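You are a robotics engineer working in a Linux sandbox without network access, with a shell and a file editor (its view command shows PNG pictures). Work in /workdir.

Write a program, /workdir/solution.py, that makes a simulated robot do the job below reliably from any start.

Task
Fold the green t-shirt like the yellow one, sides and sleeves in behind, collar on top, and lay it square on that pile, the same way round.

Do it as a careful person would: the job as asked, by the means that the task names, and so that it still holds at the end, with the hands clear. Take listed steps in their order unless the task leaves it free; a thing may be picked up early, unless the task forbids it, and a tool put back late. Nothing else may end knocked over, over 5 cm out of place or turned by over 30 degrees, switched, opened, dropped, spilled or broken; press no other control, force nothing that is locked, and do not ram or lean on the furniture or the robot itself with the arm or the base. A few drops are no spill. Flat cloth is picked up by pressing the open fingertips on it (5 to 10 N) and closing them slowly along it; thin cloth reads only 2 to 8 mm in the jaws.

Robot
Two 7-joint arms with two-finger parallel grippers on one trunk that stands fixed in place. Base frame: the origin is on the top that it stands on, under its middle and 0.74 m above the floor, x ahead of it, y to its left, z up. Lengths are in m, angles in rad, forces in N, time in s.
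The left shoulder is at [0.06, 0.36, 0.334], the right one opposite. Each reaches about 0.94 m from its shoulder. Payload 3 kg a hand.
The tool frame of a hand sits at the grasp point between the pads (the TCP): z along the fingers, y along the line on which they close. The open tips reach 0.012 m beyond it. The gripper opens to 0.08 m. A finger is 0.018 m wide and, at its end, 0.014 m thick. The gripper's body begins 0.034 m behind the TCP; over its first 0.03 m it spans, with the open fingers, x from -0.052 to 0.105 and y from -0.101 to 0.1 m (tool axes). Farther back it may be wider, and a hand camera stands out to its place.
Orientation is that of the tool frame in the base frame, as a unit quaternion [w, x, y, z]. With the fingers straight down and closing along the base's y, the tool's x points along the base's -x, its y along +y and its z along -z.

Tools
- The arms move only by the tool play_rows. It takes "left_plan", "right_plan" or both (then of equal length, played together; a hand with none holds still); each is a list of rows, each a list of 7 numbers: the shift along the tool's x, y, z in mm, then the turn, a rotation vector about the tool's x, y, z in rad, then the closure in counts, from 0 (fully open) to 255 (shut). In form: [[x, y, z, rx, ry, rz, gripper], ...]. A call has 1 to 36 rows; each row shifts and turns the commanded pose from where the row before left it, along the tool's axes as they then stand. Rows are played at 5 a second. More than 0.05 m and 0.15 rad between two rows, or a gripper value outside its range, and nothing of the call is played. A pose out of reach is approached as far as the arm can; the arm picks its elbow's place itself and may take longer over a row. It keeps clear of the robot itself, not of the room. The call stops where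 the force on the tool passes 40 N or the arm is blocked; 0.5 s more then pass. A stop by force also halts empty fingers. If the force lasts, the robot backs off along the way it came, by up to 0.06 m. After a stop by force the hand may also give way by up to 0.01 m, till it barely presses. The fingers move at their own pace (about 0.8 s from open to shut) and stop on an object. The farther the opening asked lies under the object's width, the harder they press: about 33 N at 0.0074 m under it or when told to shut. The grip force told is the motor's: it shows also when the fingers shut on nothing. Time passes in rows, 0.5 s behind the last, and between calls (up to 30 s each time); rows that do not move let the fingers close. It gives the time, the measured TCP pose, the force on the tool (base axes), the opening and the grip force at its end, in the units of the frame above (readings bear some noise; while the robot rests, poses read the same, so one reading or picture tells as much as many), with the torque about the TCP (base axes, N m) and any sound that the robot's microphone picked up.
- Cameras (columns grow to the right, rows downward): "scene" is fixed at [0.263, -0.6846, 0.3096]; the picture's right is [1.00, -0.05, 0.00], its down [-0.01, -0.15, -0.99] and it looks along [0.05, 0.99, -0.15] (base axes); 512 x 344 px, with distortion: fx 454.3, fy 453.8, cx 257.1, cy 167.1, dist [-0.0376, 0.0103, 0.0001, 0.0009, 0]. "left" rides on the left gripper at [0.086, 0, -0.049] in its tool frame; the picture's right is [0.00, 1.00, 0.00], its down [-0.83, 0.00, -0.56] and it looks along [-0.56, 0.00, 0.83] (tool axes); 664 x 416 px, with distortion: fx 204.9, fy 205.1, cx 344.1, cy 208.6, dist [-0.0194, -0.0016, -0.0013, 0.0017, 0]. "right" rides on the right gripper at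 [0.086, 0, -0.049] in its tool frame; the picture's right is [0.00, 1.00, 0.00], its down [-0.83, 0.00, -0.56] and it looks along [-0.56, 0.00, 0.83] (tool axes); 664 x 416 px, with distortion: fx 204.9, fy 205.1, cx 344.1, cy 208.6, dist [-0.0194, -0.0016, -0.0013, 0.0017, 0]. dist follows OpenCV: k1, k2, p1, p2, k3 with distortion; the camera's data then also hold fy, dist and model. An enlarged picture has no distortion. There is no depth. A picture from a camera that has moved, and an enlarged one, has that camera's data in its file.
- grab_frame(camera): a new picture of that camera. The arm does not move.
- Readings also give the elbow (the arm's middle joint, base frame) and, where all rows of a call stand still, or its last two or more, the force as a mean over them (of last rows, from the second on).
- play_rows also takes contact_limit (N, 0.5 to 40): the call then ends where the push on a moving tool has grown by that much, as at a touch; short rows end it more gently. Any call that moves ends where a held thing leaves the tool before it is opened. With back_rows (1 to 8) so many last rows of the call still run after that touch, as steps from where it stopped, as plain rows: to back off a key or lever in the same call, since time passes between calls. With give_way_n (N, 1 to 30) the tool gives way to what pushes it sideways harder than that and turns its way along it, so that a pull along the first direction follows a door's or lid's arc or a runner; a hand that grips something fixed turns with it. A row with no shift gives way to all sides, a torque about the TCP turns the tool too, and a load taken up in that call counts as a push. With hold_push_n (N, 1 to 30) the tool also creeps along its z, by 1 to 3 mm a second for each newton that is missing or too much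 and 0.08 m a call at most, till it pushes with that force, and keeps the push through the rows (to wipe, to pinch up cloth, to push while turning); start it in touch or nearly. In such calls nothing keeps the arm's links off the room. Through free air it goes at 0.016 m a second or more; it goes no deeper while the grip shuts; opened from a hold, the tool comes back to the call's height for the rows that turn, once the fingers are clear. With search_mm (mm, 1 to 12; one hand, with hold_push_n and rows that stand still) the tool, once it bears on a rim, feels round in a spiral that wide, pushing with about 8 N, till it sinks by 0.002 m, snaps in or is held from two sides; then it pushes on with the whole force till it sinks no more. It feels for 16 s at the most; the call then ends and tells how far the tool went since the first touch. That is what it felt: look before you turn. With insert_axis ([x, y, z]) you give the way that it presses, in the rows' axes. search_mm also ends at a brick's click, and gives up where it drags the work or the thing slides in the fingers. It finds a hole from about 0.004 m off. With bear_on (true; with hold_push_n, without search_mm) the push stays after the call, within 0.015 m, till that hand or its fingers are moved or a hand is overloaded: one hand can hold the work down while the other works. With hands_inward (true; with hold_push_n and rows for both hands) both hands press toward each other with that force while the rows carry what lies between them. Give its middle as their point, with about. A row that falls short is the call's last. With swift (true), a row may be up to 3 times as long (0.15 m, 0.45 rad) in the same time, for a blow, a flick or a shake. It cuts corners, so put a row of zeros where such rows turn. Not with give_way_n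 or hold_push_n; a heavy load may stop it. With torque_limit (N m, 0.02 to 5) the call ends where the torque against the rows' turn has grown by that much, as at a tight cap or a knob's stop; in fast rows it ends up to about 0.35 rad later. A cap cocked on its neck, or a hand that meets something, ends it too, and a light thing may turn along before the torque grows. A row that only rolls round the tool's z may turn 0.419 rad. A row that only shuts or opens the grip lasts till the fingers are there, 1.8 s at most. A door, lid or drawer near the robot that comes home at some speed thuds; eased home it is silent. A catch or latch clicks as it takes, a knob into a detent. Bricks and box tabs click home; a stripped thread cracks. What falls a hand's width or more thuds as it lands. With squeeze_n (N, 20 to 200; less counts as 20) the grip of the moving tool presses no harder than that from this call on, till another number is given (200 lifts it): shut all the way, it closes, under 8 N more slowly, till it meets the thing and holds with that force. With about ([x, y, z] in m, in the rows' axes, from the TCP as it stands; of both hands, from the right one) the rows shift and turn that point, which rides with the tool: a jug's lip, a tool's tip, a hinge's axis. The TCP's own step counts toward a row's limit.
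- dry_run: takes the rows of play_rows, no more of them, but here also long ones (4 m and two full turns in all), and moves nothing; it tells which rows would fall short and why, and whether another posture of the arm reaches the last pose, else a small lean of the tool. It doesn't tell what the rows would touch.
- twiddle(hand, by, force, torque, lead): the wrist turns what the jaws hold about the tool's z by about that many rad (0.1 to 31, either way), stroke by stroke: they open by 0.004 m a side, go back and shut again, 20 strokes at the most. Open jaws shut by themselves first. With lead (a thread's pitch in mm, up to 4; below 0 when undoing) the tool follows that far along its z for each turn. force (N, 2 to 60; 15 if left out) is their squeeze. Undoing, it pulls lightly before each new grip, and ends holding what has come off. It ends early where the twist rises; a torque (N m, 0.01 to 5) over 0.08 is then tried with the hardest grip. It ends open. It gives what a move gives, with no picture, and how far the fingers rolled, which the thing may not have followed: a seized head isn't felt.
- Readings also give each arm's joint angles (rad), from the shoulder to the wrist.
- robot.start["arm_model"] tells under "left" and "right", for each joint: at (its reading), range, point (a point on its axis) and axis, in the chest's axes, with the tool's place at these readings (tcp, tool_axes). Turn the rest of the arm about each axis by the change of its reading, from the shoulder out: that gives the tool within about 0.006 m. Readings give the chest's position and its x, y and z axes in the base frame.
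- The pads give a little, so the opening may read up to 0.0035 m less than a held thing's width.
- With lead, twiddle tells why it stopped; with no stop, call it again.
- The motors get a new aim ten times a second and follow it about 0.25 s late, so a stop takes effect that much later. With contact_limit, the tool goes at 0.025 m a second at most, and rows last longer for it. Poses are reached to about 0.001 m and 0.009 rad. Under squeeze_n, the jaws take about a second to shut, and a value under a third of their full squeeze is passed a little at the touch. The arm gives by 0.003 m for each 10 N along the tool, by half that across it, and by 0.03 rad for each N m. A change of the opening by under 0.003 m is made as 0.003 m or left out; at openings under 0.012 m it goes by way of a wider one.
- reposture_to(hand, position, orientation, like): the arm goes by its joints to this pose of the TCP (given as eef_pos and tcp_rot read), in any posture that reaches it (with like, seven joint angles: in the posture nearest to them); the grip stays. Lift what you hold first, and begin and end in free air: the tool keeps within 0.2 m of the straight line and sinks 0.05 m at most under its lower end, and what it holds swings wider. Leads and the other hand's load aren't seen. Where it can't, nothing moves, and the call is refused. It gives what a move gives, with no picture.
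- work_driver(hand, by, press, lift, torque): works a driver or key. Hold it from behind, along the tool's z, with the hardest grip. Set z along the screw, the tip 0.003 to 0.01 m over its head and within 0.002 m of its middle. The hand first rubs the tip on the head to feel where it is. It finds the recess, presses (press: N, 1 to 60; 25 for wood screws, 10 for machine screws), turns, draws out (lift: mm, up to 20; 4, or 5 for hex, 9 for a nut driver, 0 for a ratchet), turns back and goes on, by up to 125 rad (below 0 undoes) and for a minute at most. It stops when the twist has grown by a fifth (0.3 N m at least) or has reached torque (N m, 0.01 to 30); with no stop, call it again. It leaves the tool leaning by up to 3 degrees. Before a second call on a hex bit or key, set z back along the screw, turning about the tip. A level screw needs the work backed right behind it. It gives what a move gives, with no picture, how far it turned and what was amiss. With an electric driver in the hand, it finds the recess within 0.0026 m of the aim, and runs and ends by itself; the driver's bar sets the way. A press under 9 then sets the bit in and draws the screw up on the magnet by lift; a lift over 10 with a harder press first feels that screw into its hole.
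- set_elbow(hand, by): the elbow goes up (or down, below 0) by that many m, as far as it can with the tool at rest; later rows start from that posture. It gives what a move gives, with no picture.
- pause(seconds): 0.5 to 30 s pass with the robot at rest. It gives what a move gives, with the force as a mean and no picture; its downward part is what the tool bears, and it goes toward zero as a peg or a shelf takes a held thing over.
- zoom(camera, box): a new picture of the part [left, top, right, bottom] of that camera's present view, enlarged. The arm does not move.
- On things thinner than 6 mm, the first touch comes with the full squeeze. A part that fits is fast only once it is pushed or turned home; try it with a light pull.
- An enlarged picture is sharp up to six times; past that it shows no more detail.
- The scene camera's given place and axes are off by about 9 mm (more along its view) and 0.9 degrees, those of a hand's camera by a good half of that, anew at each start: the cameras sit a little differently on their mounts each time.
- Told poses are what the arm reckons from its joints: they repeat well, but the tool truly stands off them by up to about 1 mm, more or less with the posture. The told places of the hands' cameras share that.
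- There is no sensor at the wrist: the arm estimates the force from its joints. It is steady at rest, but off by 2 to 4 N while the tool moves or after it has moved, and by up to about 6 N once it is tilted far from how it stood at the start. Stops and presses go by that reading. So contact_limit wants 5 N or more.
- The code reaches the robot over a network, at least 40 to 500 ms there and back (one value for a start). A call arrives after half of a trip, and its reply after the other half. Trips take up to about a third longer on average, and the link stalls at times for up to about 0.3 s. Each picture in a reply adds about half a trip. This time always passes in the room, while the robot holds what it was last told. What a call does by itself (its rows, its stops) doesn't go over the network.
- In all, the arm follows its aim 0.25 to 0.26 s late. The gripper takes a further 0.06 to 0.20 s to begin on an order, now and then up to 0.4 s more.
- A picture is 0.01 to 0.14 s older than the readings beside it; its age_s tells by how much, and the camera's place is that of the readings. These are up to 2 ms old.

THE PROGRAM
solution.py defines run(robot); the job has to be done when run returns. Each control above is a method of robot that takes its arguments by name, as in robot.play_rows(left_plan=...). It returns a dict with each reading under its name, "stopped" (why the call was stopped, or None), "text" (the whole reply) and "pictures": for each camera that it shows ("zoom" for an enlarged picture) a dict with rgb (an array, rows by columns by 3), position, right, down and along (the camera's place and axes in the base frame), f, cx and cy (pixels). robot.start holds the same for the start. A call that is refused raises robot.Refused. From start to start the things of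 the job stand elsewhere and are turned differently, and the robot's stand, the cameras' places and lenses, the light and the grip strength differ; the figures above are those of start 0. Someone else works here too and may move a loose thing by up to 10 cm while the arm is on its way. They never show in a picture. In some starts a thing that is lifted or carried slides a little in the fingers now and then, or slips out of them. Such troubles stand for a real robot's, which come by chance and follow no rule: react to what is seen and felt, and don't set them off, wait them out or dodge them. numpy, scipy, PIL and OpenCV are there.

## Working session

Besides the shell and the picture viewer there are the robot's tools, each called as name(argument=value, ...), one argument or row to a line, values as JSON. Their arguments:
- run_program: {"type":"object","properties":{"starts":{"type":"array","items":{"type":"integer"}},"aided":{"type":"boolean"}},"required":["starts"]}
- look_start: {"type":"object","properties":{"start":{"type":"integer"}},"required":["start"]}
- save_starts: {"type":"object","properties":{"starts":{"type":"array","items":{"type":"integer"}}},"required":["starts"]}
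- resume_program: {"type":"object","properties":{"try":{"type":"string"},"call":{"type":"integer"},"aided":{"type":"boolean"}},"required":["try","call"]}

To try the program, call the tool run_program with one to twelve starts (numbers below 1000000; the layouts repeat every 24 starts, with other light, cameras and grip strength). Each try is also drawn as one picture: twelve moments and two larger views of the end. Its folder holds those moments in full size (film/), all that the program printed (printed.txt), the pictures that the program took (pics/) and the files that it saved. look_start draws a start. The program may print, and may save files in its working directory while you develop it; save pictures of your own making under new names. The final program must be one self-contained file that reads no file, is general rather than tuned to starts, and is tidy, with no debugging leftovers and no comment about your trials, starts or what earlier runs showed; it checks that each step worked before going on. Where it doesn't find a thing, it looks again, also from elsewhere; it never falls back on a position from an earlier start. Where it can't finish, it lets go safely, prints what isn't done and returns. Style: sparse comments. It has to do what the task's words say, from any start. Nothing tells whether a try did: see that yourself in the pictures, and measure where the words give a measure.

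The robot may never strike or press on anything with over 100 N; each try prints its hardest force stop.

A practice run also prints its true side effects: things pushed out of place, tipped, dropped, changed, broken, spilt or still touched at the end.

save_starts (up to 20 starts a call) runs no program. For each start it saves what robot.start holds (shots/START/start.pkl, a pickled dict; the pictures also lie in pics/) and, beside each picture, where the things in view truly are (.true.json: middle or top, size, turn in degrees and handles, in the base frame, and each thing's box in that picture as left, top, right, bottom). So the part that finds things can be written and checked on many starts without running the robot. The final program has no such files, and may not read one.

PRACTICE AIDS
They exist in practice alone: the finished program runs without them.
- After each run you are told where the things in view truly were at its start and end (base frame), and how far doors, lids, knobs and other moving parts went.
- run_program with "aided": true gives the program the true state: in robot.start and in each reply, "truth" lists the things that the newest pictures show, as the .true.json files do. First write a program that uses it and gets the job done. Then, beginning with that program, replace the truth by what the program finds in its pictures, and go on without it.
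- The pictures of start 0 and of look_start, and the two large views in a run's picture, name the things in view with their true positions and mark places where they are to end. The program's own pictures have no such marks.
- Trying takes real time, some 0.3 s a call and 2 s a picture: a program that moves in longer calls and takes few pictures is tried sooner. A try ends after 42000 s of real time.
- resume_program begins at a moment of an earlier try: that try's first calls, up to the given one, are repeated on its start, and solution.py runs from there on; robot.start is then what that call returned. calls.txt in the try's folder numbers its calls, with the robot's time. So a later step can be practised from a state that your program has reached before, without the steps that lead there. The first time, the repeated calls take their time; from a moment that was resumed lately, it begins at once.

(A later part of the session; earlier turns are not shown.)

run_program(
  starts=[0,1,2,3,4,5,7,9,11,13,14,15],
  aided=true,
)

```text
start 0: the program ran to its end; ended at 31 s after 53 calls; force stops 0; side effects: none; picture: runs/017_start0/film.png
truly, at the start (base frame, m): green t-shirt middle [0.217, 0.018, 0.022], its own corners (two of the hem, then the upper outer ends) [[0.268, 0.04, 0.003], [0.212, 0.013, 0.002], [0.185, 0.081, 0.001], [0.258, -0.098, 0.002]], the middle of its top edge [0.17, -0.016, 0.002], 22% lying open; folded yellow t-shirt middle [0.319, 0.435, 0.031], turned 91.0 degrees; folded cream t-shirt middle [0.32, 0.443, 0.01], turned 89.0 degrees
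truly, at the end (base frame, m): green t-shirt middle [0.217, 0.018, 0.022], its own corners (two of the hem, then the upper outer ends) [[0.268, 0.04, 0.003], [0.212, 0.013, 0.002], [0.185, 0.081, 0.001], [0.258, -0.098, 0.002]], the middle of its top edge [0.17, -0.016, 0.002], 22% lying open
right hand would fall short: row 14 (row 14: the arm would meet the robot's body; short by 0.047 m and 0.0 rad; another posture of the arm reaches the last pose)
every row is in reach
every row is in reach
  plan 5 options cpu 0.1 best ['0.2']
    chose 0 base 0.0 leans l0.6,0.0 r0.2,0.0 |  |
  t=21.2 real=174 play n=6 l:[ 0.394 -0.     0.461] w=0.0800 F=[-1.   1.8  0.9] q=[0.4 0.1 0.3 1.6 0.3 1.9 0.7] r:[ 0.46 -0.52  0.33] w=0.0800 F=[-1.8  3.9  0.7] q=[ 0.  -0.2 -0.4  2.3 -0.2  1.3 -0.7]
pic 1 wide {'own_corners': [[0.268, 0.04, 0.003], [0.212, 0.013, 0.002], [0.185, 0.081, 0.001], [0.258, -0.098, 0.002]], 'neck': [0.17, -0.016, 0.002], 'lies_open': 0.22}
  plan 5 options cpu 0.0 best ['0.0']
    chose 0 base 0.0 leans l0.6,0.0 r0.2,0.0 |  |
  t=24.1 real=189 play n=6 l:[0.374 0.425 0.501] w=0.0800 F=[-0.5  0.   1.5] q=[ 0.  -0.3 -0.1  2.  -0.1  2.1 -0.1] r:[ 0.461 -0.519  0.33 ] w=0.0800 F=[-2.1  2.3 -0.6] q=[ 0.  -0.2 -0.4  2.3 -0.2  1.3 -0.6]
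pic 2 top {'own_corners': [[0.268, 0.04, 0.003], [0.212, 0.013, 0.002], [0.185, 0.081, 0.001], [0.258, -0.098, 0.002]], 'neck': [0.17, -0.016, 0.002], 'lies_open': 0.22}
  plan 5 options cpu 0.0 best ['0.4']
    chose 0 base 0.0 leans l0.0,-0.6 r0.2,0.0 |  |
  t=27.3 real=203 play n=7 l:[0.331 0.381 0.501] w=0.0800 F=[ 0.3 -0.5  0.1] q=[ 0.5 -0.9 -0.1  2.4 -0.6  1.8 -1.2] r:[ 0.46 -0.52  0.33] w=0.0800 F=[-2.2  0.9  0.4] q=[ 0.  -0.2 -0.4  2.3 -0.2  1.3 -0.7]
pic 3 top {'own_corners': [[0.268, 0.04, 0.003], [0.212, 0.013, 0.002], [0.185, 0.081, 0.001], [0.258, -0.098, 0.002]], 'neck': [0.17, -0.016, 0.002], 'lies_open': 0.22}
  find_pile [0.321 0.435] a 0.037 h 0.025 size 0.211 0.176 err [0.009 0.002] front 0.515
  plan 5 options cpu 0.1 best ['0.4']
    chose 0 base 0.0 leans l0.6,0.0 r0.2,0.0 |  |
  t=30.6 real=220 play n=7 l:[0.395 0.    0.461] w=0.0800 F=[-0.7  1.3  1.2] q=[0.3 0.1 0.3 1.6 0.4 1.9 0.7] r:[ 0.46 -0.52  0.33] w=0.0800 F=[-3.2  2.2  0.8] q=[ 0.  -0.2 -0.4  2.3 -0.2  1.3 -0.6]
pic 4 top {'own_corners': [[0.268, 0.04, 0.003], [0.212, 0.013, 0.002], [0.185, 0.081, 0.001], [0.258, -0.098, 0.002]], 'neck': [0.17, -0.016, 0.002], 'lies_open': 0.22}
  fit A0.031 p0.15 q0.15 t0.00 s0.28 h0.23 c0.00 [0.378 0.29 ] -1.91 len 0.401 spans [   0    0    0  -58 -123 -157 -154 -155] [  0   0   0 -33  17  33  44  37]

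start 1: the program ran to its end; ended at 16 s after 53 calls; force stops 0; side effects: none; picture: runs/017_start1/film.png
truly, at the start (base frame, m): green t-shirt middle [0.287, 0.081, 0.022], its own corners (two of the hem, then the upper outer ends) [[0.34, 0.098, 0.003], [0.282, 0.076, 0.002], [0.262, 0.147, 0.001], [0.315, -0.038, 0.002]], the middle of its top edge [0.236, 0.053, 0.002], 22% lying open; folded yellow t-shirt middle [0.319, 0.435, 0.031], turned 91.0 degrees; folded cream t-shirt middle [0.32, 0.443, 0.01], turned 89.0 degrees
truly, at the end (base frame, m): green t-shirt middle [0.287, 0.081, 0.022], its own corners (two of the hem, then the upper outer ends) [[0.34, 0.098, 0.003], [0.282, 0.076, 0.002], [0.262, 0.147, 0.001], [0.315, -0.038, 0.002]], the middle of its top edge [0.236, 0.053, 0.002], 22% lying open
every row is in reach
right hand would fall short: row 14 (row 14: the arm would meet the robot's body; short by 0.027 m and 0.0 rad; another posture of the arm reaches the last pose)
every row is in reach
  plan 5 options cpu 0.1 best ['0.2']
    chose 0 base 0.0 leans l0.6,0.0 r0.2,0.0 |  |
  t=9.0 real=122 play n=6 l:[0.393 0.    0.461] w=0.0800 F=[1.9 1.1 1.1] q=[0.3 0.1 0.4 1.6 0.3 1.9 0.7] r:[ 0.46 -0.52  0.33] w=0.0800 F=[1.3 0.3 0.3] q=[-0.1 -0.2 -0.2  2.3 -0.1  1.3 -0.7]
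pic 1 wide {'own_corners': [[0.34, 0.098, 0.003], [0.282, 0.076, 0.002], [0.262, 0.147, 0.001], [0.315, -0.038, 0.002]], 'neck': [0.236, 0.053, 0.002], 'lies_open': 0.22}
  plan 5 options cpu 0.1 best ['0.0']
    chose 0 base 0.0 leans l0.6,0.0 r0.2,0.0 |  |
  t=11.2 real=132 play n=6 l:[0.366 0.414 0.5  ] w=0.0800 F=[-0.1 -0.2  0.3] q=[ 0.  -0.4 -0.1  2.  -0.1  2.1 -0.1] r:[ 0.46 -0.52  0.33] w=0.0800 F=[-0.3  1.2  0.5] q=[-0.1 -0.2 -0.2  2.3 -0.1  1.3 -0.7]
pic 2 top {'own_corners': [[0.34, 0.098, 0.003], [0.282, 0.076, 0.002], [0.262, 0.147, 0.001], [0.315, -0.038, 0.002]], 'neck': [0.236, 0.053, 0.002], 'lies_open': 0.22}
  plan 5 options cpu 0.0 best ['0.4']
    chose 0 base 0.0 leans l0.0,-0.6 r0.2,0.0 |  |
  t=13.6 real=144 play n=7 l:[0.322 0.369 0.501] w=0.0800 F=[ 1.6  0.8 -0.2] q=[ 0.4 -0.9 -0.   2.4 -0.6  1.8 -1.2] r:[ 0.46 -0.52  0.33] w=0.0800 F=[-0.3 -1.7 -0.9] q=[-0.1 -0.2 -0.2  2.3 -0.1  1.3 -0.7]
pic 3 top {'own_corners': [[0.34, 0.098, 0.003], [0.282, 0.076, 0.002], [0.262, 0.147, 0.001], [0.315, -0.038, 0.002]], 'neck': [0.236, 0.053, 0.002], 'lies_open': 0.22}
  find_pile [0.322 0.434] a 0.039 h 0.014 size 0.206 0.172 err [-0.002  0.002] front 0.510
  plan 5 options cpu 0.1 best ['0.4']
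    chose 0 base 0.0 leans l0.6,0.0 r0.2,0.0 |  |
  t=16.0 real=156 play n=7 l:[0.397 0.001 0.462] w=0.0800 F=[0.6 0.  0.2] q=[0.3 0.1 0.4 1.6 0.3 1.9 0.7] r:[ 0.46  -0.52   0.331] w=0.0800 F=[-1.  -0.8 -0.1] q=[-0.1 -0.2 -0.2  2.3 -0.1  1.3 -0.7]
pic 4 top {'own_corners': [[0.34, 0.098, 0.003], [0.282, 0.076, 0.002], [0.262, 0.147, 0.001], [0.315, -0.038, 0.002]], 'neck': [0.236, 0.053, 0.002], 'lies_open': 0.22}
  fit A0.030 p0.16 q0.15 t0.00 s0.27 h0.30 c0.00 [0.127 0.347] -0.81 len 0.380 spans [   0    0    0  -70 -156 -146 -145 -158] [  0   0   0 -52   3  34  19  15]

start 2: the program ran to its end; ended at 21 s after 53 calls; force stops 0; side effects: none; picture: runs/017_start2/film.png
truly, at the start (base frame, m): green t-shirt middle [0.321, 0.067, 0.022], its own corners (two of the hem, then the upper outer ends) [[0.362, 0.105, 0.003], [0.319, 0.06, 0.002], [0.271, 0.116, 0.001], [0.398, -0.029, 0.002]], the middle of its top edge [0.288, 0.02, 0.002], 22% lying open; folded yellow t-shirt middle [0.319, 0.435, 0.031], turned 91.0 degrees; folded cream t-shirt middle [0.32, 0.443, 0.01], turned 89.0 degrees
truly, at the end (base frame, m): green t-shirt middle [0.321, 0.067, 0.022], its own corners (two of the hem, then the upper outer ends) [[0.362, 0.105, 0.003], [0.319, 0.06, 0.002], [0.271, 0.116, 0.001], [0.398, -0.029, 0.002]], the middle of its top edge [0.288, 0.02, 0.002], 22% lying open
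right hand would fall short: row 14 (row 14: the arm would meet the robot's body; short by 0.025 m and 0.0 rad; another posture of the arm reaches the last pose)
every row is in reach
right hand would fall short: row 13, 14, 15, 16, 17, 18, 19, 20, 21, 22, 23, 24, 25, 26, 27, 28, 29, 30, 31, 32 (row 13: the arm is stretched; short by 0.014 m and 0.0 rad; no clear posture reaches the last pose from here)
  plan 5 options cpu 0.1 best ['0.2']
    chose 0 base 0.0 leans l0.6,0.0 r0.2,0.0 |  |
  t=12.3 real=143 play n=6 l:[0.394 0.001 0.461] w=0.0799 F=[3.1 2.1 0.7] q=[0.3 0.1 0.4 1.6 0.3 1.9 0.7] r:[ 0.461 -0.519  0.33 ] w=0.0799 F=[ 0.  -0.1  0.4] q=[-0.1 -0.2 -0.2  2.3 -0.1  1.3 -0.7]
pic 1 wide {'own_corners': [[0.362, 0.105, 0.003], [0.319, 0.06, 0.002], [0.271, 0.116, 0.001], [0.398, -0.029, 0.002]], 'neck': [0.288, 0.02, 0.002], 'lies_open': 0.22}
  plan 5 options cpu 0.1 best ['0.0']
    chose 0 base 0.0 leans l0.6,0.0 r0.2,0.0 |  |
  t=15.4 real=156 play n=6 l:[0.357 0.425 0.501] w=0.0799 F=[ 2.4  0.  -0.8] q=[-0.  -0.4 -0.1  2.  -0.1  2.1 -0.1] r:[ 0.458 -0.522  0.33 ] w=0.0799 F=[1.3 0.7 0.3] q=[-0.1 -0.2 -0.2  2.3 -0.1  1.3 -0.7]
pic 2 top {'own_corners': [[0.362, 0.105, 0.003], [0.319, 0.06, 0.002], [0.271, 0.116, 0.001], [0.398, -0.029, 0.002]], 'neck': [0.288, 0.02, 0.002], 'lies_open': 0.22}
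  plan 5 options cpu 0.0 best ['1.2']
    chose 0 base 0.0 leans l0.0,-0.6 r0.2,0.0 |  |
  t=18.1 real=170 play n=7 l:[0.315 0.383 0.5  ] w=0.0799 F=[ 2.2  1.4 -0.4] q=[ 0.4 -0.9 -0.   2.4 -0.6  1.8 -1.2] r:[ 0.46  -0.521  0.33 ] w=0.0799 F=[ 1.3  0.7 -0.2] q=[-0.1 -0.2 -0.2  2.3 -0.1  1.3 -0.7]
pic 3 top {'own_corners': [[0.362, 0.105, 0.003], [0.319, 0.06, 0.002], [0.271, 0.116, 0.001], [0.398, -0.029, 0.002]], 'neck': [0.288, 0.02, 0.002], 'lies_open': 0.22}
  find_pile [0.321 0.435] a 0.051 h 0.034 size 0.215 0.179 err [-0.003 -0.003] front 0.521
  plan 5 options cpu 0.1 best ['0.4']
    chose 0 base 0.0 leans l0.6,0.0 r0.2,0.0 |  |
  t=20.8 real=185 play n=7 l:[0.396 0.    0.461] w=0.0799 F=[ 2.   1.6 -0.4] q=[0.3 0.1 0.4 1.6 0.3 1.9 0.7] r:[ 0.46 -0.52  0.33] w=0.0799 F=[1.  1.4 0.5] q=[-0.1 -0.2 -0.2  2.3 -0.1  1.3 -0.7]
pic 4 top {'own_corners': [[0.362, 0.105, 0.003], [0.319, 0.06, 0.002], [0.271, 0.116, 0.001], [0.398, -0.029, 0.002]], 'neck': [0.288, 0.02, 0.002], 'lies_open': 0.22}
  fit A0.032 p0.17 q0.15 t0.00 s0.29 h0.33 c0.00 [0.055 0.23 ] -0.33 len 0.382 spans [   0    0    0  -72 -158 -147 -147 -161] [  0   0   0 -44  13  42  24  20]

start 3: the program ran to its end; ended at 12 s after 53 calls; force stops 0; side effects: none; picture: runs/017_start3/film.png
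truly, at the start (base frame, m): green t-shirt middle [0.267, -0.006, 0.022], its own corners (two of the hem, then the upper outer ends) [[0.321, 0.008, 0.003], [0.262, -0.01, 0.002], [0.247, 0.061, 0.001], [0.289, -0.127, 0.001]], the middle of its top edge [0.216, -0.031, 0.002], 22% lying open; folded yellow t-shirt middle [0.319, 0.435, 0.031], turned 91.0 degrees; folded cream t-shirt middle [0.32, 0.443, 0.01], turned 89.0 degrees
truly, at the end (base frame, m): green t-shirt middle [0.267, -0.006, 0.022], its own corners (two of the hem, then the upper outer ends) [[0.321, 0.008, 0.003], [0.262, -0.01, 0.002], [0.247, 0.061, 0.001], [0.289, -0.127, 0.001]], the middle of its top edge [0.216, -0.031, 0.002], 22% lying open
every row is in reach
right hand would fall short: row 31 (row 31: the arm would meet the other arm; short by 0.003 m and 0.0 rad; another posture of the arm reaches the last pose)
right hand would fall short: row 24, 25, 26, 27, 28, 29, 30, 31, 32 (row 24: the arm is stretched; short by 0.005 m and 0.0 rad; no clear posture reaches the last pose from here)
  plan 5 options cpu 0.1 best ['0.2']
    chose 0 base 0.0 leans l0.6,0.0 r0.2,0.0 |  |
  t=5.5 real=114 play n=5 l:[ 0.394 -0.001  0.461] w=0.0799 F=[ 0.8  2.2 -1.6] q=[0.3 0.1 0.4 1.6 0.3 1.9 0.7] r:[ 0.459 -0.52   0.331] w=0.0799 F=[ 1.1 -2.5  0.5] q=[-0.4 -0.2  0.1  2.3 -0.1  1.3 -0.7]
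pic 1 wide {'own_corners': [[0.321, 0.008, 0.003], [0.262, -0.01, 0.002], [0.247, 0.061, 0.001], [0.289, -0.127, 0.001]], 'neck': [0.216, -0.031, 0.002], 'lies_open': 0.22}
  plan 5 options cpu 0.1 best ['0.0']
    chose 0 base 0.0 leans l0.6,0.0 r0.2,0.0 |  |
  t=7.6 real=124 play n=6 l:[0.368 0.422 0.502] w=0.0799 F=[ 1.6 -0.2 -1. ] q=[ 0.  -0.4 -0.1  2.  -0.1  2.1 -0.1] r:[ 0.461 -0.519  0.33 ] w=0.0799 F=[ 0.9 -2.5  0.3] q=[-0.4 -0.2  0.1  2.3 -0.1  1.3 -0.7]
pic 2 top {'own_corners': [[0.321, 0.008, 0.003], [0.262, -0.01, 0.002], [0.247, 0.061, 0.001], [0.289, -0.127, 0.001]], 'neck': [0.216, -0.031, 0.002], 'lies_open': 0.22}
  plan 5 options cpu 0.0 best ['0.4']
    chose 0 base 0.0 leans l0.0,-0.6 r0.2,0.0 |  |
  t=9.8 real=132 play n=7 l:[0.325 0.378 0.501] w=0.0799 F=[ 0.3  0.9 -0.5] q=[ 0.5 -0.9 -0.   2.4 -0.6  1.8 -1.2] r:[ 0.461 -0.52   0.33 ] w=0.0799 F=[ 1.2 -2.3  0.9] q=[-0.4 -0.2  0.1  2.3 -0.1  1.3 -0.7]
pic 3 top {'own_corners': [[0.321, 0.008, 0.003], [0.262, -0.01, 0.002], [0.247, 0.061, 0.001], [0.289, -0.127, 0.001]], 'neck': [0.216, -0.031, 0.002], 'lies_open': 0.22}
  find_pile [0.321 0.433] a 0.040 h 0.028 size 0.213 0.177 err [ 0.005 -0.001] front 0.515
  plan 5 options cpu 0.1 best ['0.4']
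    chose 0 base 0.0 leans l0.6,0.0 r0.2,0.0 |  |
  t=12.1 real=143 play n=7 l:[0.393 0.001 0.463] w=0.0799 F=[ 2.2  2.1 -1. ] q=[0.3 0.1 0.4 1.6 0.4 1.9 0.7] r:[ 0.46 -0.52  0.33] w=0.0799 F=[ 0.9 -2.7  1.5] q=[-0.4 -0.2  0.1  2.3 -0.1  1.3 -0.7]
pic 4 top {'own_corners': [[0.321, 0.008, 0.003], [0.262, -0.01, 0.002], [0.247, 0.061, 0.001], [0.289, -0.127, 0.001]], 'neck': [0.216, -0.031, 0.002], 'lies_open': 0.22}
  fit A0.031 p0.15 q0.14 t0.00 s0.16 h0.39 c0.00 [ 0.519 -0.212] 2.62 len 0.415 spans [   0    0    0    0 -118 -134 -154 -140] [ 0  0  0  0 41 53 45 14]

start 4: the program ran to its end; ended at 17 s after 53 calls; force stops 0; side effects: none; picture: runs/017_start4/film.png
truly, at the start (base frame, m): green t-shirt middle [0.274, 0.058, 0.022], its own corners (two of the hem, then the upper outer ends) [[0.329, 0.066, 0.003], [0.269, 0.054, 0.002], [0.26, 0.127, 0.001], [0.284, -0.064, 0.002]], the middle of its top edge [0.22, 0.038, 0.002], 22% lying open; folded yellow t-shirt middle [0.319, 0.435, 0.031], turned 91.0 degrees; folded cream t-shirt middle [0.32, 0.443, 0.01], turned 89.0 degrees
truly, at the end (base frame, m): green t-shirt middle [0.274, 0.058, 0.022], its own corners (two of the hem, then the upper outer ends) [[0.329, 0.066, 0.003], [0.269, 0.054, 0.002], [0.26, 0.127, 0.001], [0.284, -0.064, 0.002]], the middle of its top edge [0.22, 0.038, 0.002], 22% lying open
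every row is in reach
left hand would fall short: row 29 (row 29: the arm would meet the other arm; short by 0.004 m and 0.0 rad; another posture of the arm reaches the last pose)
every row is in reach
  plan 5 options cpu 0.1 best ['0.2']
    chose 0 base 0.0 leans l0.6,0.0 r0.2,0.0 |  |
  t=9.5 real=129 play n=6 l:[0.394 0.    0.462] w=0.0800 F=[-0.5  0.3 -1.6] q=[0.3 0.1 0.4 1.6 0.3 1.9 0.7] r:[ 0.46 -0.52  0.33] w=0.0800 F=[ 0.4 -0.2 -0.9] q=[-0.1 -0.2 -0.2  2.3 -0.1  1.3 -0.7]
pic 1 wide {'own_corners': [[0.329, 0.066, 0.003], [0.269, 0.054, 0.002], [0.26, 0.127, 0.001], [0.284, -0.064, 0.002]], 'neck': [0.22, 0.038, 0.002], 'lies_open': 0.22}
  plan 5 options cpu 0.1 best ['0.0']
    chose 0 base 0.0 leans l0.6,0.0 r0.2,0.0 |  |
  t=11.7 real=138 play n=6 l:[0.357 0.442 0.499] w=0.0800 F=[-0.4 -1.  -1.2] q=[-0.  -0.4 -0.1  2.  -0.1  2.1 -0.2] r:[ 0.46 -0.52  0.33] w=0.0800 F=[ 1.4 -1.2  0.3] q=[-0.1 -0.2 -0.2  2.3 -0.1  1.3 -0.7]
pic 2 top {'own_corners': [[0.329, 0.066, 0.003], [0.269, 0.054, 0.002], [0.26, 0.127, 0.001], [0.284, -0.064, 0.002]], 'neck': [0.22, 0.038, 0.002], 'lies_open': 0.22}
  plan 5 options cpu 0.0 best ['1.8']
    chose 0 base 0.0 leans l0.0,-0.6 r0.2,0.0 |  |
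  t=14.1 real=151 play n=7 l:[0.316 0.399 0.501] w=0.0800 F=[ 0.7  1.  -1.4] q=[ 0.4 -0.9 -0.   2.5 -0.6  1.8 -1.3] r:[ 0.46 -0.52  0.33] w=0.0800 F=[ 0.6 -0.7  0. ] q=[-0.1 -0.2 -0.2  2.3 -0.1  1.3 -0.7]
pic 3 top {'own_corners': [[0.329, 0.066, 0.003], [0.269, 0.054, 0.002], [0.26, 0.127, 0.001], [0.284, -0.064, 0.002]], 'neck': [0.22, 0.038, 0.002], 'lies_open': 0.22}
  find_pile [0.322 0.437] a 0.031 h 0.036 size 0.215 0.179 err [-0.009  0.009] front 0.519
  plan 5 options cpu 0.1 best ['0.4']
    chose 0 base 0.0 leans l0.6,0.0 r0.2,0.0 |  |
  t=16.6 real=162 play n=7 l:[0.396 0.001 0.463] w=0.0800 F=[ 0.   0.9 -1.8] q=[0.3 0.1 0.4 1.6 0.3 1.9 0.7] r:[ 0.461 -0.52   0.329] w=0.0800 F=[ 2.1 -0.7  1.3] q=[-0.1 -0.2 -0.2  2.3 -0.1  1.3 -0.7]
pic 4 top {'own_corners': [[0.329, 0.066, 0.003], [0.269, 0.054, 0.002], [0.26, 0.127, 0.001], [0.284, -0.064, 0.002]], 'neck': [0.22, 0.038, 0.002], 'lies_open': 0.22}
  fit A0.033 p0.16 q0.14 t0.00 s0.17 h0.39 c0.00 [ 0.518 -0.148] 2.60 len 0.416 spans [   0    0    0    0 -118 -155 -152 -135] [ 0  0  0  0 51 57 52 14]

start 5: the program ran to its end; ended at 15 s after 53 calls; force stops 0; side effects: none; picture: runs/017_start5/film.png
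truly, at the start (base frame, m): green t-shirt middle [0.297, 0.069, 0.022], its own corners (two of the hem, then the upper outer ends) [[0.344, 0.099, 0.003], [0.294, 0.063, 0.002], [0.256, 0.126, 0.001], [0.356, -0.039, 0.002]], the middle of its top edge [0.256, 0.028, 0.002], 22% lying open; folded yellow t-shirt middle [0.319, 0.435, 0.031], turned 91.0 degrees; folded cream t-shirt middle [0.32, 0.443, 0.01], turned 89.0 degrees
truly, at the end (base frame, m): green t-shirt middle [0.297, 0.069, 0.022], its own corners (two of the hem, then the upper outer ends) [[0.344, 0.099, 0.003], [0.294, 0.063, 0.002], [0.256, 0.126, 0.001], [0.356, -0.039, 0.002]], the middle of its top edge [0.256, 0.028, 0.002], 22% lying open
left hand would fall short: row 28 (row 28: the arm would meet the other arm; short by 0.004 m and 0.0 rad; another posture of the arm reaches the last pose)
every row is in reach
every row is in reach
  plan 5 options cpu 0.1 best ['0.2']
    chose 0 base 0.0 leans l0.6,0.0 r0.2,0.0 |  |
  t=8.1 real=125 play n=6 l:[0.393 0.    0.462] w=0.0801 F=[-0.9  2.9  1.6] q=[0.4 0.1 0.3 1.6 0.3 1.9 0.7] r:[ 0.459 -0.52   0.33 ] w=0.0801 F=[ 0.  -0.3  0.2] q=[-0.1 -0.2 -0.2  2.3 -0.1  1.3 -0.7]
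pic 1 wide {'own_corners': [[0.344, 0.099, 0.003], [0.294, 0.063, 0.002], [0.256, 0.126, 0.001], [0.356, -0.039, 0.002]], 'neck': [0.256, 0.028, 0.002], 'lies_open': 0.22}
  plan 5 options cpu 0.1 best ['0.0']
    chose 0 base 0.0 leans l0.6,0.0 r0.2,0.0 |  |
  t=10.3 real=134 play n=6 l:[0.37  0.423 0.499] w=0.0801 F=[-2.5  0.4  2.6] q=[ 0.1 -0.4 -0.2  2.  -0.1  2.1 -0.1] r:[ 0.461 -0.52   0.33 ] w=0.0801 F=[ 0.3 -0.4  0.7] q=[-0.1 -0.2 -0.2  2.3 -0.1  1.3 -0.7]
pic 2 top {'own_corners': [[0.344, 0.099, 0.003], [0.294, 0.063, 0.002], [0.256, 0.126, 0.001], [0.356, -0.039, 0.002]], 'neck': [0.256, 0.028, 0.002], 'lies_open': 0.22}
  plan 5 options cpu 0.0 best ['0.4']
    chose 0 base 0.0 leans l0.0,-0.6 r0.2,0.0 |  |
  t=12.6 real=146 play n=7 l:[0.325 0.382 0.501] w=0.0801 F=[-0.2 -1.1  1.4] q=[ 0.5 -0.9 -0.1  2.4 -0.6  1.8 -1.2] r:[ 0.46  -0.521  0.33 ] w=0.0801 F=[-1.4 -0.9 -0.5] q=[-0.1 -0.2 -0.2  2.3 -0.1  1.3 -0.7]
pic 3 top {'own_corners': [[0.344, 0.099, 0.003], [0.294, 0.063, 0.002], [0.256, 0.126, 0.001], [0.356, -0.039, 0.002]], 'neck': [0.256, 0.028, 0.002], 'lies_open': 0.22}
  find_pile [0.322 0.435] a 0.030 h 0.026 size 0.214 0.178 err [0.001 0.001] front 0.515
  plan 5 options cpu 0.1 best ['0.4']
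    chose 0 base 0.0 leans l0.6,0.0 r0.2,0.0 |  |
  t=15.0 real=157 play n=7 l:[ 0.397 -0.     0.462] w=0.0801 F=[-0.4  1.1  2.7] q=[0.4 0.1 0.3 1.6 0.4 1.9 0.7] r:[ 0.461 -0.52   0.33 ] w=0.0801 F=[-0.7 -1.2 -0.6] q=[-0.1 -0.2 -0.2  2.3 -0.1  1.3 -0.7]
pic 4 top {'own_corners': [[0.344, 0.099, 0.003], [0.294, 0.063, 0.002], [0.256, 0.126, 0.001], [0.356, -0.039, 0.002]], 'neck': [0.256, 0.028, 0.002], 'lies_open': 0.22}
  fit A0.032 p0.18 q0.15 t0.00 s0.29 h0.23 c0.00 [ 0.316 -0.248] 1.44 len 0.383 spans [  0   0   0  21 -33 -43 -29 -40] [  0   0   0  54 124 158 152 152]

start 7: the program ran to its end; ended at 22 s after 56 calls; force stops 1, the hardest at 420 N; side effects: none; picture: runs/017_start7/film.png
truly, at the start (base frame, m): green t-shirt middle [0.251, 0.119, 0.022], its own corners (two of the hem, then the upper outer ends) [[0.301, 0.144, 0.003], [0.247, 0.113, 0.002], [0.216, 0.18, 0.001], [0.299, 0.006, 0.002]], the middle of its top edge [0.206, 0.083, 0.002], 22% lying open; folded yellow t-shirt middle [0.319, 0.535, 0.031], turned 91.0 degrees; folded cream t-shirt middle [0.319, 0.544, 0.01], turned 89.0 degrees
truly, at the end (base frame, m): green t-shirt middle [0.251, 0.119, 0.022], its own corners (two of the hem, then the upper outer ends) [[0.301, 0.144, 0.003], [0.247, 0.113, 0.002], [0.216, 0.18, 0.001], [0.299, 0.006, 0.002]], the middle of its top edge [0.206, 0.083, 0.002], 22% lying open
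0.0 leans l0.6,0.0 r0.2,0.0 |  |
  t=7.5 real=118 play n=8 l:[0.394 0.001 0.461] w=0.0800 F=[ 1.4  2.9 -1.3] q=[-0.1  0.1  0.8  1.6  0.3  1.9  0.7] r:[ 0.461 -0.519  0.331] w=0.0800 F=[-0.5 -0.1 -2. ] q=[ 0.  -0.2 -0.4  2.3 -0.2  1.3 -0.6]
pic 1 wide {'own_corners': [[0.301, 0.144, 0.003], [0.247, 0.113, 0.002], [0.216, 0.18, 0.001], [0.299, 0.006, 0.002]], 'neck': [0.206, 0.083, 0.002], 'lies_open': 0.22}
  plan 5 options cpu 0.1 best ['0.0']
    chose 0 base 0.0 leans l0.6,0.0 r0.2,0.0 |  |
  t=10.5 real=129 play n=7 l:[0.367 0.536 0.501] w=0.0800 F=[ 0.2  1.1 -1.5] q=[-0.5 -0.3  0.1  1.9 -0.2  2.  -0.4] r:[ 0.459 -0.522  0.33 ] w=0.0800 F=[ 0.  -1.  -1.1] q=[ 0.  -0.2 -0.4  2.3 -0.2  1.3 -0.6]
pic 2 top {'own_corners': [[0.301, 0.144, 0.003], [0.247, 0.113, 0.002], [0.216, 0.18, 0.001], [0.299, 0.006, 0.002]], 'neck': [0.206, 0.083, 0.002], 'lies_open': 0.22}
  plan 5 options cpu 0.0 best ['1002.0']
  t=11.6 real=134 repo n=0 r:[ 0.46  -0.521  0.33 ] w=0.0800 F=[ 1.4 -0.7 -0.8] q=[ 0.  -0.2 -0.4  2.3 -0.2  1.3 -0.6]
  t=14.1 real=142 repo n=0 l:[0.322 0.493 0.502] w=0.0800 F=[0.8 2.9 0.1] q=[-0.2 -1.   0.1  2.5 -0.5  1.5 -1.7]
pic 3 top {'own_corners': [[0.301, 0.144, 0.003], [0.247, 0.113, 0.002], [0.216, 0.18, 0.001], [0.299, 0.006, 0.002]], 'neck': [0.206, 0.083, 0.002], 'lies_open': 0.22}
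  find_pile [0.32  0.535] a 0.038 h 0.040 size 0.219 0.182 err [0.001 0.002] front 0.521
  plan 5 options cpu 0.1 best ['1.9']
    chose 2 base 1.0 leans l0.5,0.0 r0.0,0.0 | l0.6,0.0 r0.2,0.0 |
  t=15.7 real=153 play n=12 l:[0.348 0.625 0.501] w=0.0800 F=[-0.2  2.7 -1.2] q=[-0.3 -0.4 -0.2  2.1 -0.4  1.7 -2.1] r:[ 0.461 -0.652  0.33 ] w=0.0800 F=[-1.1  1.8 -2.2] q=[-0.1 -0.1 -0.5  2.2 -0.1  1.1 -0.9]
    !! ['stops so far: 1, the hardest at 420 N', 'stopped in row 4 (right hand): the force on the tool passed its limit at 420 N (the readings are from after the stop); the commanded pose is now the measured one']
  t=16.9 real=159 repo n=0 r:[ 0.46 -0.52  0.33] w=0.0800 F=[ 0.2 -0.3  0.2] q=[ 0.  -0.2 -0.4  2.3 -0.2  1.3 -0.6]
  t=22.2 real=183 repo n=0 l:[ 0.394 -0.     0.461] w=0.0800 F=[ 0.9  3.8 -1.8] q=[-0.1  0.1  0.8  1.6  0.3  1.9  0.7]
pic 4 top {'own_corners': [[0.301, 0.144, 0.003], [0.247, 0.113, 0.002], [0.216, 0.18, 0.001], [0.299, 0.006, 0.002]], 'neck': [0.206, 0.083, 0.002], 'lies_open': 0.22}
  fit A0.034 p0.19 q0.15 t0.00 s0.29 h0.30 c0.00 [0.38  0.409] -1.82 len 0.407 spans [   0    0    0  -72 -122 -152 -155 -156] [  0   0   0 -21  23  44  51  47]

start 9: the program ran to its end; ended at 15 s after 53 calls; force stops 0; side effects: none; picture: runs/017_start9/film.png
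truly, at the start (base frame, m): green t-shirt middle [0.22, -0.069, 0.022], its own corners (two of the hem, then the upper outer ends) [[0.264, -0.035, 0.003], [0.217, -0.076, 0.002], [0.174, -0.016, 0.001], [0.288, -0.172, 0.002]], the middle of its top edge [0.183, -0.114, 0.002], 22% lying open
truly, at the end (base frame, m): green t-shirt middle [0.22, -0.069, 0.022], its own corners (two of the hem, then the upper outer ends) [[0.264, -0.035, 0.003], [0.217, -0.076, 0.002], [0.174, -0.016, 0.001], [0.288, -0.172, 0.002]], the middle of its top edge [0.183, -0.114, 0.002], 22% lying open
every row is in reach
every row is in reach
right hand would fall short: row 23, 24, 25, 26, 27, 28, 29, 30, 31, 32 (row 23: the arm is stretched; short by 0.005 m and 0.0 rad; no clear posture reaches the last pose from here)
  plan 5 options cpu 0.0 best ['0.2']
    chose 0 base 0.0 leans l0.6,0.0 r0.2,0.0 |  |
  t=6.9 real=122 play n=4 l:[ 0.394 -0.     0.462] w=0.0800 F=[-1.1  0.  -0.9] q=[0.5 0.1 0.2 1.6 0.4 1.9 0.7] r:[ 0.459 -0.52   0.33 ] w=0.0800 F=[ 0.2  0.3 -0.3] q=[-0.1 -0.2 -0.2  2.3 -0.1  1.3 -0.7]
pic 1 wide {'own_corners': [[0.264, -0.035, 0.003], [0.217, -0.076, 0.002], [0.174, -0.016, 0.001], [0.288, -0.172, 0.002]], 'neck': [0.183, -0.114, 0.002], 'lies_open': 0.22}
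  plan 5 options cpu 0.0 best ['0.0']
    chose 0 base 0.0 leans l0.6,0.0 r0.2,0.0 |  |
  t=9.6 real=132 play n=5 l:[0.366 0.345 0.501] w=0.0800 F=[-2.3 -1.5  0. ] q=[ 0.2 -0.4 -0.1  2.  -0.   2.1  0.1] r:[ 0.46 -0.52  0.33] w=0.0800 F=[-1.3 -0.7  0. ] q=[-0.1 -0.2 -0.2  2.3 -0.1  1.3 -0.7]
pic 2 top {'own_corners': [[0.264, -0.035, 0.003], [0.217, -0.076, 0.002], [0.174, -0.016, 0.001], [0.288, -0.172, 0.002]], 'neck': [0.183, -0.114, 0.002], 'lies_open': 0.22}
  plan 5 options cpu 0.0 best ['0.4']
    chose 0 base 0.0 leans l0.0,-0.6 r0.2,0.0 |  |
  t=12.7 real=146 play n=7 l:[0.322 0.302 0.502] w=0.0800 F=[ 0.2 -1.1 -1.3] q=[ 0.7 -0.7 -0.   2.3 -0.5  1.9 -1. ] r:[ 0.46 -0.52  0.33] w=0.0800 F=[-0.1  0.1 -0.5] q=[-0.1 -0.2 -0.2  2.3 -0.1  1.3 -0.7]
pic 3 top {'own_corners': [[0.264, -0.035, 0.003], [0.217, -0.076, 0.002], [0.174, -0.016, 0.001], [0.288, -0.172, 0.002]], 'neck': [0.183, -0.114, 0.002], 'lies_open': 0.22}
  find_pile [0.321 0.336] a 0.032 h 0.049 size 0.221 0.184 err [0.003 0.004] front 0.521
  plan 5 options cpu 0.1 best ['0.3']
    chose 0 base 0.0 leans l0.6,0.0 r0.2,0.0 |  |
  t=15.1 real=156 play n=7 l:[ 0.393 -0.057  0.459] w=0.0800 F=[-2.1 -1.   0.1] q=[0.6 0.2 0.2 1.5 0.4 1.9 0.8] r:[ 0.46 -0.52  0.33] w=0.0800 F=[-1.3 -1.3 -0.6] q=[-0.1 -0.2 -0.2  2.3 -0.1  1.3 -0.7]
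pic 4 top {'own_corners': [[0.264, -0.035, 0.003], [0.217, -0.076, 0.002], [0.174, -0.016, 0.001], [0.288, -0.172, 0.002]], 'neck': [0.183, -0.114, 0.002], 'lies_open': 0.22}
  fit A0.034 p0.18 q0.14 t0.00 s0.31 h0.22 c0.00 [ 0.14  -0.372] 1.50 len 0.390 spans [   0    0    0 -138 -151 -160 -144 -155] [  0   0   0 -50  45  50  43  41]

start 11: the program ran to its end; ended at 30 s after 53 calls; force stops 0; side effects: none; picture: runs/017_start11/film.png
truly, at the start (base frame, m): green t-shirt middle [0.323, -0.104, 0.022], its own corners (two of the hem, then the upper outer ends) [[0.376, -0.086, 0.003], [0.319, -0.11, 0.002], [0.296, -0.04, 0.001], [0.356, -0.223, 0.001]], the middle of its top edge [0.274, -0.135, 0.002], 22% lying open
truly, at the end (base frame, m): green t-shirt middle [0.323, -0.104, 0.022], its own corners (two of the hem, then the upper outer ends) [[0.376, -0.086, 0.003], [0.319, -0.11, 0.002], [0.296, -0.04, 0.001], [0.356, -0.223, 0.001]], the middle of its top edge [0.274, -0.135, 0.002], 22% lying open
every row is in reach
every row is in reach
right hand would fall short: row 11, 12, 13, 14, 15, 16, 17, 18, 19, 20, 21, 22, 23, 24, 25, 26, 27, 28, 29, 30, 31, 32 (row 11: the arm is stretched; short by 0.02 m and 0.0 rad; no clear posture reaches the last pose from here)
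  plan 5 options cpu 0.1 best ['0.2']
    chose 0 base 0.0 leans l0.6,0.0 r0.2,0.0 |  |
  t=20.6 real=175 play n=4 l:[0.394 0.001 0.461] w=0.0800 F=[-0.4  0.5  0. ] q=[0.4 0.1 0.2 1.6 0.3 1.9 0.7] r:[ 0.46  -0.521  0.33 ] w=0.0800 F=[ 1.5  0.9 -0.3] q=[-0.2 -0.2 -0.1  2.3 -0.1  1.3 -0.7]
pic 1 wide {'own_corners': [[0.376, -0.086, 0.003], [0.319, -0.11, 0.002], [0.296, -0.04, 0.001], [0.356, -0.223, 0.001]], 'neck': [0.274, -0.135, 0.002], 'lies_open': 0.22}
  plan 5 options cpu 0.0 best ['0.0']
    chose 0 base 0.0 leans l0.6,0.0 r0.2,0.0 |  |
  t=23.3 real=189 play n=5 l:[0.369 0.324 0.501] w=0.0800 F=[ 0.1 -0.7 -0.2] q=[ 0.2 -0.4 -0.1  2.   0.   2.1  0.1] r:[ 0.461 -0.52   0.33 ] w=0.0800 F=[ 0.6  0.3 -0.3] q=[-0.2 -0.2 -0.1  2.3 -0.1  1.3 -0.7]
pic 2 top {'own_corners': [[0.376, -0.086, 0.003], [0.319, -0.11, 0.002], [0.296, -0.04, 0.001], [0.356, -0.223, 0.001]], 'neck': [0.274, -0.135, 0.002], 'lies_open': 0.22}
  plan 5 options cpu 0.0 best ['0.4']
    chose 0 base 0.0 leans l0.0,-0.6 r0.2,0.0 |  |
  t=26.4 real=205 play n=7 l:[0.324 0.281 0.501] w=0.0800 F=[-0.2 -1.4 -0.8] q=[ 0.6 -0.7  0.   2.3 -0.5  1.9 -1. ] r:[ 0.46 -0.52  0.33] w=0.0800 F=[ 0.4 -0.1 -0.2] q=[-0.2 -0.2 -0.1  2.3 -0.1  1.3 -0.7]
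pic 3 top {'own_corners': [[0.376, -0.086, 0.003], [0.319, -0.11, 0.002], [0.296, -0.04, 0.001], [0.356, -0.223, 0.001]], 'neck': [0.274, -0.135, 0.002], 'lies_open': 0.22}
  find_pile [0.321 0.335] a 0.042 h 0.030 size 0.216 0.178 err [ 0.004 -0.004] front 0.516
  plan 5 options cpu 0.1 best ['0.4']
    chose 0 base 0.0 leans l0.6,0.0 r0.2,0.0 |  |
  t=29.6 real=219 play n=7 l:[ 0.396 -0.054  0.463] w=0.0800 F=[ 0.5 -0.1  0.1] q=[0.5 0.2 0.2 1.5 0.4 1.9 0.8] r:[ 0.459 -0.52   0.331] w=0.0800 F=[-0.3 -0.3 -0.9] q=[-0.2 -0.2 -0.1  2.3 -0.1  1.3 -0.7]
pic 4 top {'own_corners': [[0.376, -0.086, 0.003], [0.319, -0.11, 0.002], [0.296, -0.04, 0.001], [0.356, -0.223, 0.001]], 'neck': [0.274, -0.135, 0.002], 'lies_open': 0.22}
  fit A0.032 p0.16 q0.15 t0.00 s0.17 h0.38 c0.00 [ 0.592 -0.284] 2.72 len 0.415 spans [   0    0    0    0 -120 -147 -154 -140] [ 0  0  0  0 42 55 44 15]

start 13: the program ran to its end; ended at 27 s after 53 calls; force stops 0; side effects: none; picture: runs/017_start13/film.png
truly, at the start (base frame, m): green t-shirt middle [0.276, -0.068, 0.022], its own corners (two of the hem, then the upper outer ends) [[0.316, -0.03, 0.003], [0.274, -0.075, 0.002], [0.225, -0.02, 0.001], [0.355, -0.162, 0.002]], the middle of its top edge [0.244, -0.116, 0.002], 22% lying open
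truly, at the end (base frame, m): green t-shirt middle [0.276, -0.068, 0.022], its own corners (two of the hem, then the upper outer ends) [[0.316, -0.03, 0.003], [0.274, -0.075, 0.002], [0.225, -0.02, 0.001], [0.355, -0.162, 0.002]], the middle of its top edge [0.244, -0.116, 0.002], 22% lying open
right hand would fall short: row 29 (row 29: the arm would meet the other arm; short by 0.005 m and 0.0 rad; another posture of the arm reaches the last pose)
every row is in reach
every row is in reach
  plan 5 options cpu 0.1 best ['0.2']
    chose 0 base 0.0 leans l0.6,0.0 r0.2,0.0 |  |
  t=17.8 real=167 play n=4 l:[ 0.394 -0.     0.462] w=0.0799 F=[-2.1  1.1 -0.4] q=[0.4 0.1 0.3 1.6 0.4 1.9 0.7] r:[ 0.459 -0.52   0.33 ] w=0.0799 F=[0.2 1.7 0.4] q=[-0.1 -0.2 -0.2  2.3 -0.1  1.3 -0.7]
pic 1 wide {'own_corners': [[0.316, -0.03, 0.003], [0.274, -0.075, 0.002], [0.225, -0.02, 0.001], [0.355, -0.162, 0.002]], 'neck': [0.244, -0.116, 0.002], 'lies_open': 0.22}
  plan 5 options cpu 0.0 best ['0.0']
    chose 0 base 0.0 leans l0.6,0.0 r0.2,0.0 |  |
  t=20.3 real=177 play n=5 l:[0.357 0.327 0.499] w=0.0799 F=[-0.8  2.3 -1.6] q=[ 0.1 -0.4 -0.   2.   0.   2.1  0.1] r:[ 0.46 -0.52  0.33] w=0.0799 F=[1.2 1.  0.5] q=[-0.1 -0.2 -0.2  2.3 -0.1  1.3 -0.7]
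pic 2 top {'own_corners': [[0.316, -0.03, 0.003], [0.274, -0.075, 0.002], [0.225, -0.02, 0.001], [0.355, -0.162, 0.002]], 'neck': [0.244, -0.116, 0.002], 'lies_open': 0.22}
  plan 5 options cpu 0.0 best ['0.4']
    chose 0 base 0.0 leans l0.0,-0.6 r0.2,0.0 |  |
  t=23.1 real=191 play n=7 l:[0.312 0.282 0.502] w=0.0799 F=[0.8 2.7 0.5] q=[ 0.6 -0.7  0.1  2.3 -0.5  1.9 -1. ] r:[ 0.46 -0.52  0.33] w=0.0799 F=[0.8 1.8 1.6] q=[-0.1 -0.2 -0.2  2.3 -0.1  1.3 -0.7]
pic 3 top {'own_corners': [[0.316, -0.03, 0.003], [0.274, -0.075, 0.002], [0.225, -0.02, 0.001], [0.355, -0.162, 0.002]], 'neck': [0.244, -0.116, 0.002], 'lies_open': 0.22}
  find_pile [0.321 0.335] a 0.050 h 0.033 size 0.216 0.180 err [-0.006 -0.004] front 0.522
  plan 5 options cpu 0.1 best ['0.4']
    chose 0 base 0.0 leans l0.6,0.0 r0.2,0.0 |  |
  t=26.1 real=203 play n=7 l:[ 0.396 -0.056  0.462] w=0.0799 F=[-1.3  0.8 -2.3] q=[0.5 0.2 0.3 1.5 0.4 1.9 0.8] r:[ 0.46 -0.52  0.33] w=0.0799 F=[ 0.3 -0.7 -0.5] q=[-0.1 -0.2 -0.2  2.3 -0.1  1.3 -0.7]
pic 4 top {'own_corners': [[0.316, -0.03, 0.003], [0.274, -0.075, 0.002], [0.225, -0.02, 0.001], [0.355, -0.162, 0.002]], 'neck': [0.244, -0.116, 0.002], 'lies_open': 0.22}
  fit A0.033 p0.18 q0.15 t0.00 s0.28 h0.31 c0.00 [0.01  0.087] -0.32 len 0.380 spans [   0    0    0  -78 -157 -144 -148 -159] [  0   0   0 -44  17  44  28  24]

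start 14: the program ran to its end; ended at 17 s after 53 calls; force stops 0; side effects: none; picture: runs/017_start14/film.png
truly, at the start (base frame, m): green t-shirt middle [0.294, 0.079, 0.022], its own corners (two of the hem, then the upper outer ends) [[0.341, 0.108, 0.003], [0.291, 0.073, 0.002], [0.253, 0.136, 0.001], [0.352, -0.03, 0.002]], the middle of its top edge [0.253, 0.038, 0.002], 22% lying open; folded yellow t-shirt middle [0.319, 0.435, 0.031], turned 91.0 degrees; folded cream t-shirt middle [0.32, 0.443, 0.01], turned 89.0 degrees
truly, at the end (base frame, m): green t-shirt middle [0.294, 0.079, 0.022], its own corners (two of the hem, then the upper outer ends) [[0.341, 0.108, 0.003], [0.291, 0.073, 0.002], [0.253, 0.136, 0.001], [0.352, -0.03, 0.002]], the middle of its top edge [0.253, 0.038, 0.002], 22% lying open
every row is in reach
every row is in reach
every row is in reach
  plan 5 options cpu 0.1 best ['0.2']
    chose 0 base 0.0 leans l0.6,0.0 r0.2,0.0 |  |
  t=9.5 real=131 play n=6 l:[ 0.393 -0.     0.462] w=0.0800 F=[ 3.  -1.4  1.5] q=[0.3 0.1 0.4 1.6 0.3 1.9 0.7] r:[ 0.46 -0.52  0.33] w=0.0800 F=[ 0.9  0.3 -0.1] q=[-0.1 -0.2 -0.2  2.3 -0.1  1.3 -0.7]
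pic 1 wide {'own_corners': [[0.341, 0.108, 0.003], [0.291, 0.073, 0.002], [0.253, 0.136, 0.001], [0.352, -0.03, 0.002]], 'neck': [0.253, 0.038, 0.002], 'lies_open': 0.22}
  plan 5 options cpu 0.1 best ['0.0']
    chose 0 base 0.0 leans l0.6,0.0 r0.2,0.0 |  |
  t=11.7 real=142 play n=6 l:[0.368 0.41  0.5  ] w=0.0800 F=[ 3.6 -0.6  2.1] q=[ 0.  -0.4 -0.1  2.  -0.1  2.1 -0.1] r:[ 0.461 -0.52   0.33 ] w=0.0800 F=[ 0.1 -0.4 -0.5] q=[-0.1 -0.2 -0.2  2.3 -0.1  1.3 -0.7]
pic 2 top {'own_corners': [[0.341, 0.108, 0.003], [0.291, 0.073, 0.002], [0.253, 0.136, 0.001], [0.352, -0.03, 0.002]], 'neck': [0.253, 0.038, 0.002], 'lies_open': 0.22}
  plan 5 options cpu 0.0 best ['0.4']
    chose 0 base 0.0 leans l0.0,-0.6 r0.2,0.0 |  |
  t=14.1 real=152 play n=7 l:[0.326 0.366 0.501] w=0.0800 F=[3.1 1.1 1.4] q=[ 0.4 -0.8 -0.   2.4 -0.6  1.8 -1.2] r:[ 0.46  -0.519  0.33 ] w=0.0800 F=[ 0.2 -0.8 -0.3] q=[-0.1 -0.2 -0.2  2.3 -0.1  1.3 -0.7]
pic 3 top {'own_corners': [[0.341, 0.108, 0.003], [0.291, 0.073, 0.002], [0.253, 0.136, 0.001], [0.352, -0.03, 0.002]], 'neck': [0.253, 0.038, 0.002], 'lies_open': 0.22}
  find_pile [0.322 0.434] a 0.042 h 0.020 size 0.211 0.175 err [ 0.001 -0.007] front 0.515
  plan 5 options cpu 0.1 best ['0.4']
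    chose 0 base 0.0 leans l0.6,0.0 r0.2,0.0 |  |
  t=16.6 real=162 play n=7 l:[0.396 0.    0.464] w=0.0800 F=[ 4.4  1.3 -0.9] q=[0.3 0.1 0.4 1.6 0.4 1.9 0.7] r:[ 0.459 -0.52   0.33 ] w=0.0800 F=[-0.8  0.4 -0.7] q=[-0.1 -0.2 -0.2  2.3 -0.1  1.3 -0.7]
pic 4 top {'own_corners': [[0.341, 0.108, 0.003], [0.291, 0.073, 0.002], [0.253, 0.136, 0.001], [0.352, -0.03, 0.002]], 'neck': [0.253, 0.038, 0.002], 'lies_open': 0.22}
  fit A0.031 p0.17 q0.15 t0.00 s0.14 h0.40 c0.00 [ 0.597 -0.042] 2.93 len 0.414 spans [   0    0    0    0 -117 -132 -156 -140] [ 0  0  0  0 42 53 42 16]

start 15: the program ran to its end; ended at 13 s after 53 calls; force stops 0; side effects: none; picture: runs/017_start15/film.png
truly, at the start (base frame, m): green t-shirt middle [0.253, 0.066, 0.022], its own corners (two of the hem, then the upper outer ends) [[0.306, 0.082, 0.003], [0.248, 0.061, 0.002], [0.229, 0.132, 0.001], [0.28, -0.054, 0.002]], the middle of its top edge [0.202, 0.038, 0.002], 22% lying open; folded yellow t-shirt middle [0.319, 0.435, 0.031], turned 91.0 degrees; folded cream t-shirt middle [0.32, 0.443, 0.01], turned 89.0 degrees
truly, at the end (base frame, m): green t-shirt middle [0.253, 0.066, 0.022], its own corners (two of the hem, then the upper outer ends) [[0.306, 0.082, 0.003], [0.248, 0.061, 0.002], [0.229, 0.132, 0.001], [0.28, -0.054, 0.002]], the middle of its top edge [0.202, 0.038, 0.002], 22% lying open
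every row is in reach
right hand would fall short: row 32 (row 32: the arm would meet the other arm; short by 0.005 m and 0.0 rad; another posture of the arm reaches the last pose)
every row is in reach
  plan 5 options cpu 0.1 best ['0.2']
    chose 0 base 0.0 leans l0.6,0.0 r0.2,0.0 |  |
  t=5.2 real=110 play n=5 l:[ 0.393 -0.     0.461] w=0.0801 F=[-1.7  2.5 -0.4] q=[0.3 0.1 0.3 1.6 0.3 1.9 0.7] r:[ 0.459 -0.521  0.33 ] w=0.0801 F=[-3.2 -0.2  2. ] q=[ 0.  -0.2 -0.4  2.3 -0.2  1.3 -0.7]
pic 1 wide {'own_corners': [[0.306, 0.082, 0.003], [0.248, 0.061, 0.002], [0.229, 0.132, 0.001], [0.28, -0.054, 0.002]], 'neck': [0.202, 0.038, 0.002], 'lies_open': 0.22}
  plan 5 options cpu 0.1 best ['0.0']
    chose 0 base 0.0 leans l0.6,0.0 r0.2,0.0 |  |
  t=8.0 real=123 play n=6 l:[0.356 0.423 0.5  ] w=0.0801 F=[-1.3 -0.3  0.4] q=[ 0.  -0.4 -0.1  2.  -0.1  2.1 -0.1] r:[ 0.461 -0.52   0.33 ] w=0.0801 F=[-0.9  1.8  1.4] q=[ 0.  -0.2 -0.3  2.3 -0.2  1.3 -0.6]
pic 2 top {'own_corners': [[0.306, 0.082, 0.003], [0.248, 0.061, 0.002], [0.229, 0.132, 0.001], [0.28, -0.054, 0.002]], 'neck': [0.202, 0.038, 0.002], 'lies_open': 0.22}
  plan 5 options cpu 0.0 best ['1.2']
    chose 0 base 0.0 leans l0.0,-0.6 r0.2,0.0 |  |
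  t=10.9 real=138 play n=7 l:[0.31  0.38  0.501] w=0.0801 F=[1.4 2.4 0.5] q=[ 0.5 -0.9 -0.   2.4 -0.6  1.9 -1.2] r:[ 0.461 -0.52   0.33 ] w=0.0801 F=[-0.5  2.7  1.5] q=[ 0.  -0.2 -0.3  2.3 -0.2  1.3 -0.6]
pic 3 top {'own_corners': [[0.306, 0.082, 0.003], [0.248, 0.061, 0.002], [0.229, 0.132, 0.001], [0.28, -0.054, 0.002]], 'neck': [0.202, 0.038, 0.002], 'lies_open': 0.22}
  find_pile [0.321 0.435] a 0.044 h 0.032 size 0.217 0.180 err [-0.006 -0.005] front 0.514
  plan 5 options cpu 0.1 best ['0.4']
    chose 0 base 0.0 leans l0.6,0.0 r0.2,0.0 |  |
  t=13.3 real=151 play n=7 l:[0.394 0.    0.461] w=0.0801 F=[-1.6  2.8  0.3] q=[0.3 0.1 0.4 1.6 0.3 1.9 0.7] r:[ 0.461 -0.52   0.33 ] w=0.0801 F=[-1.3  1.5  1.3] q=[ 0.  -0.2 -0.3  2.3 -0.2  1.3 -0.7]
pic 4 top {'own_corners': [[0.306, 0.082, 0.003], [0.248, 0.061, 0.002], [0.229, 0.132, 0.001], [0.28, -0.054, 0.002]], 'neck': [0.202, 0.038, 0.002], 'lies_open': 0.22}
  fit A0.033 p0.14 q0.14 t0.00 s0.28 h0.29 c0.00 [0.42 0.33] -1.96 len 0.407 spans [   0    0    0  -74 -126 -152 -158 -159] [  0   0   0 -22  25  42  48  42]
```

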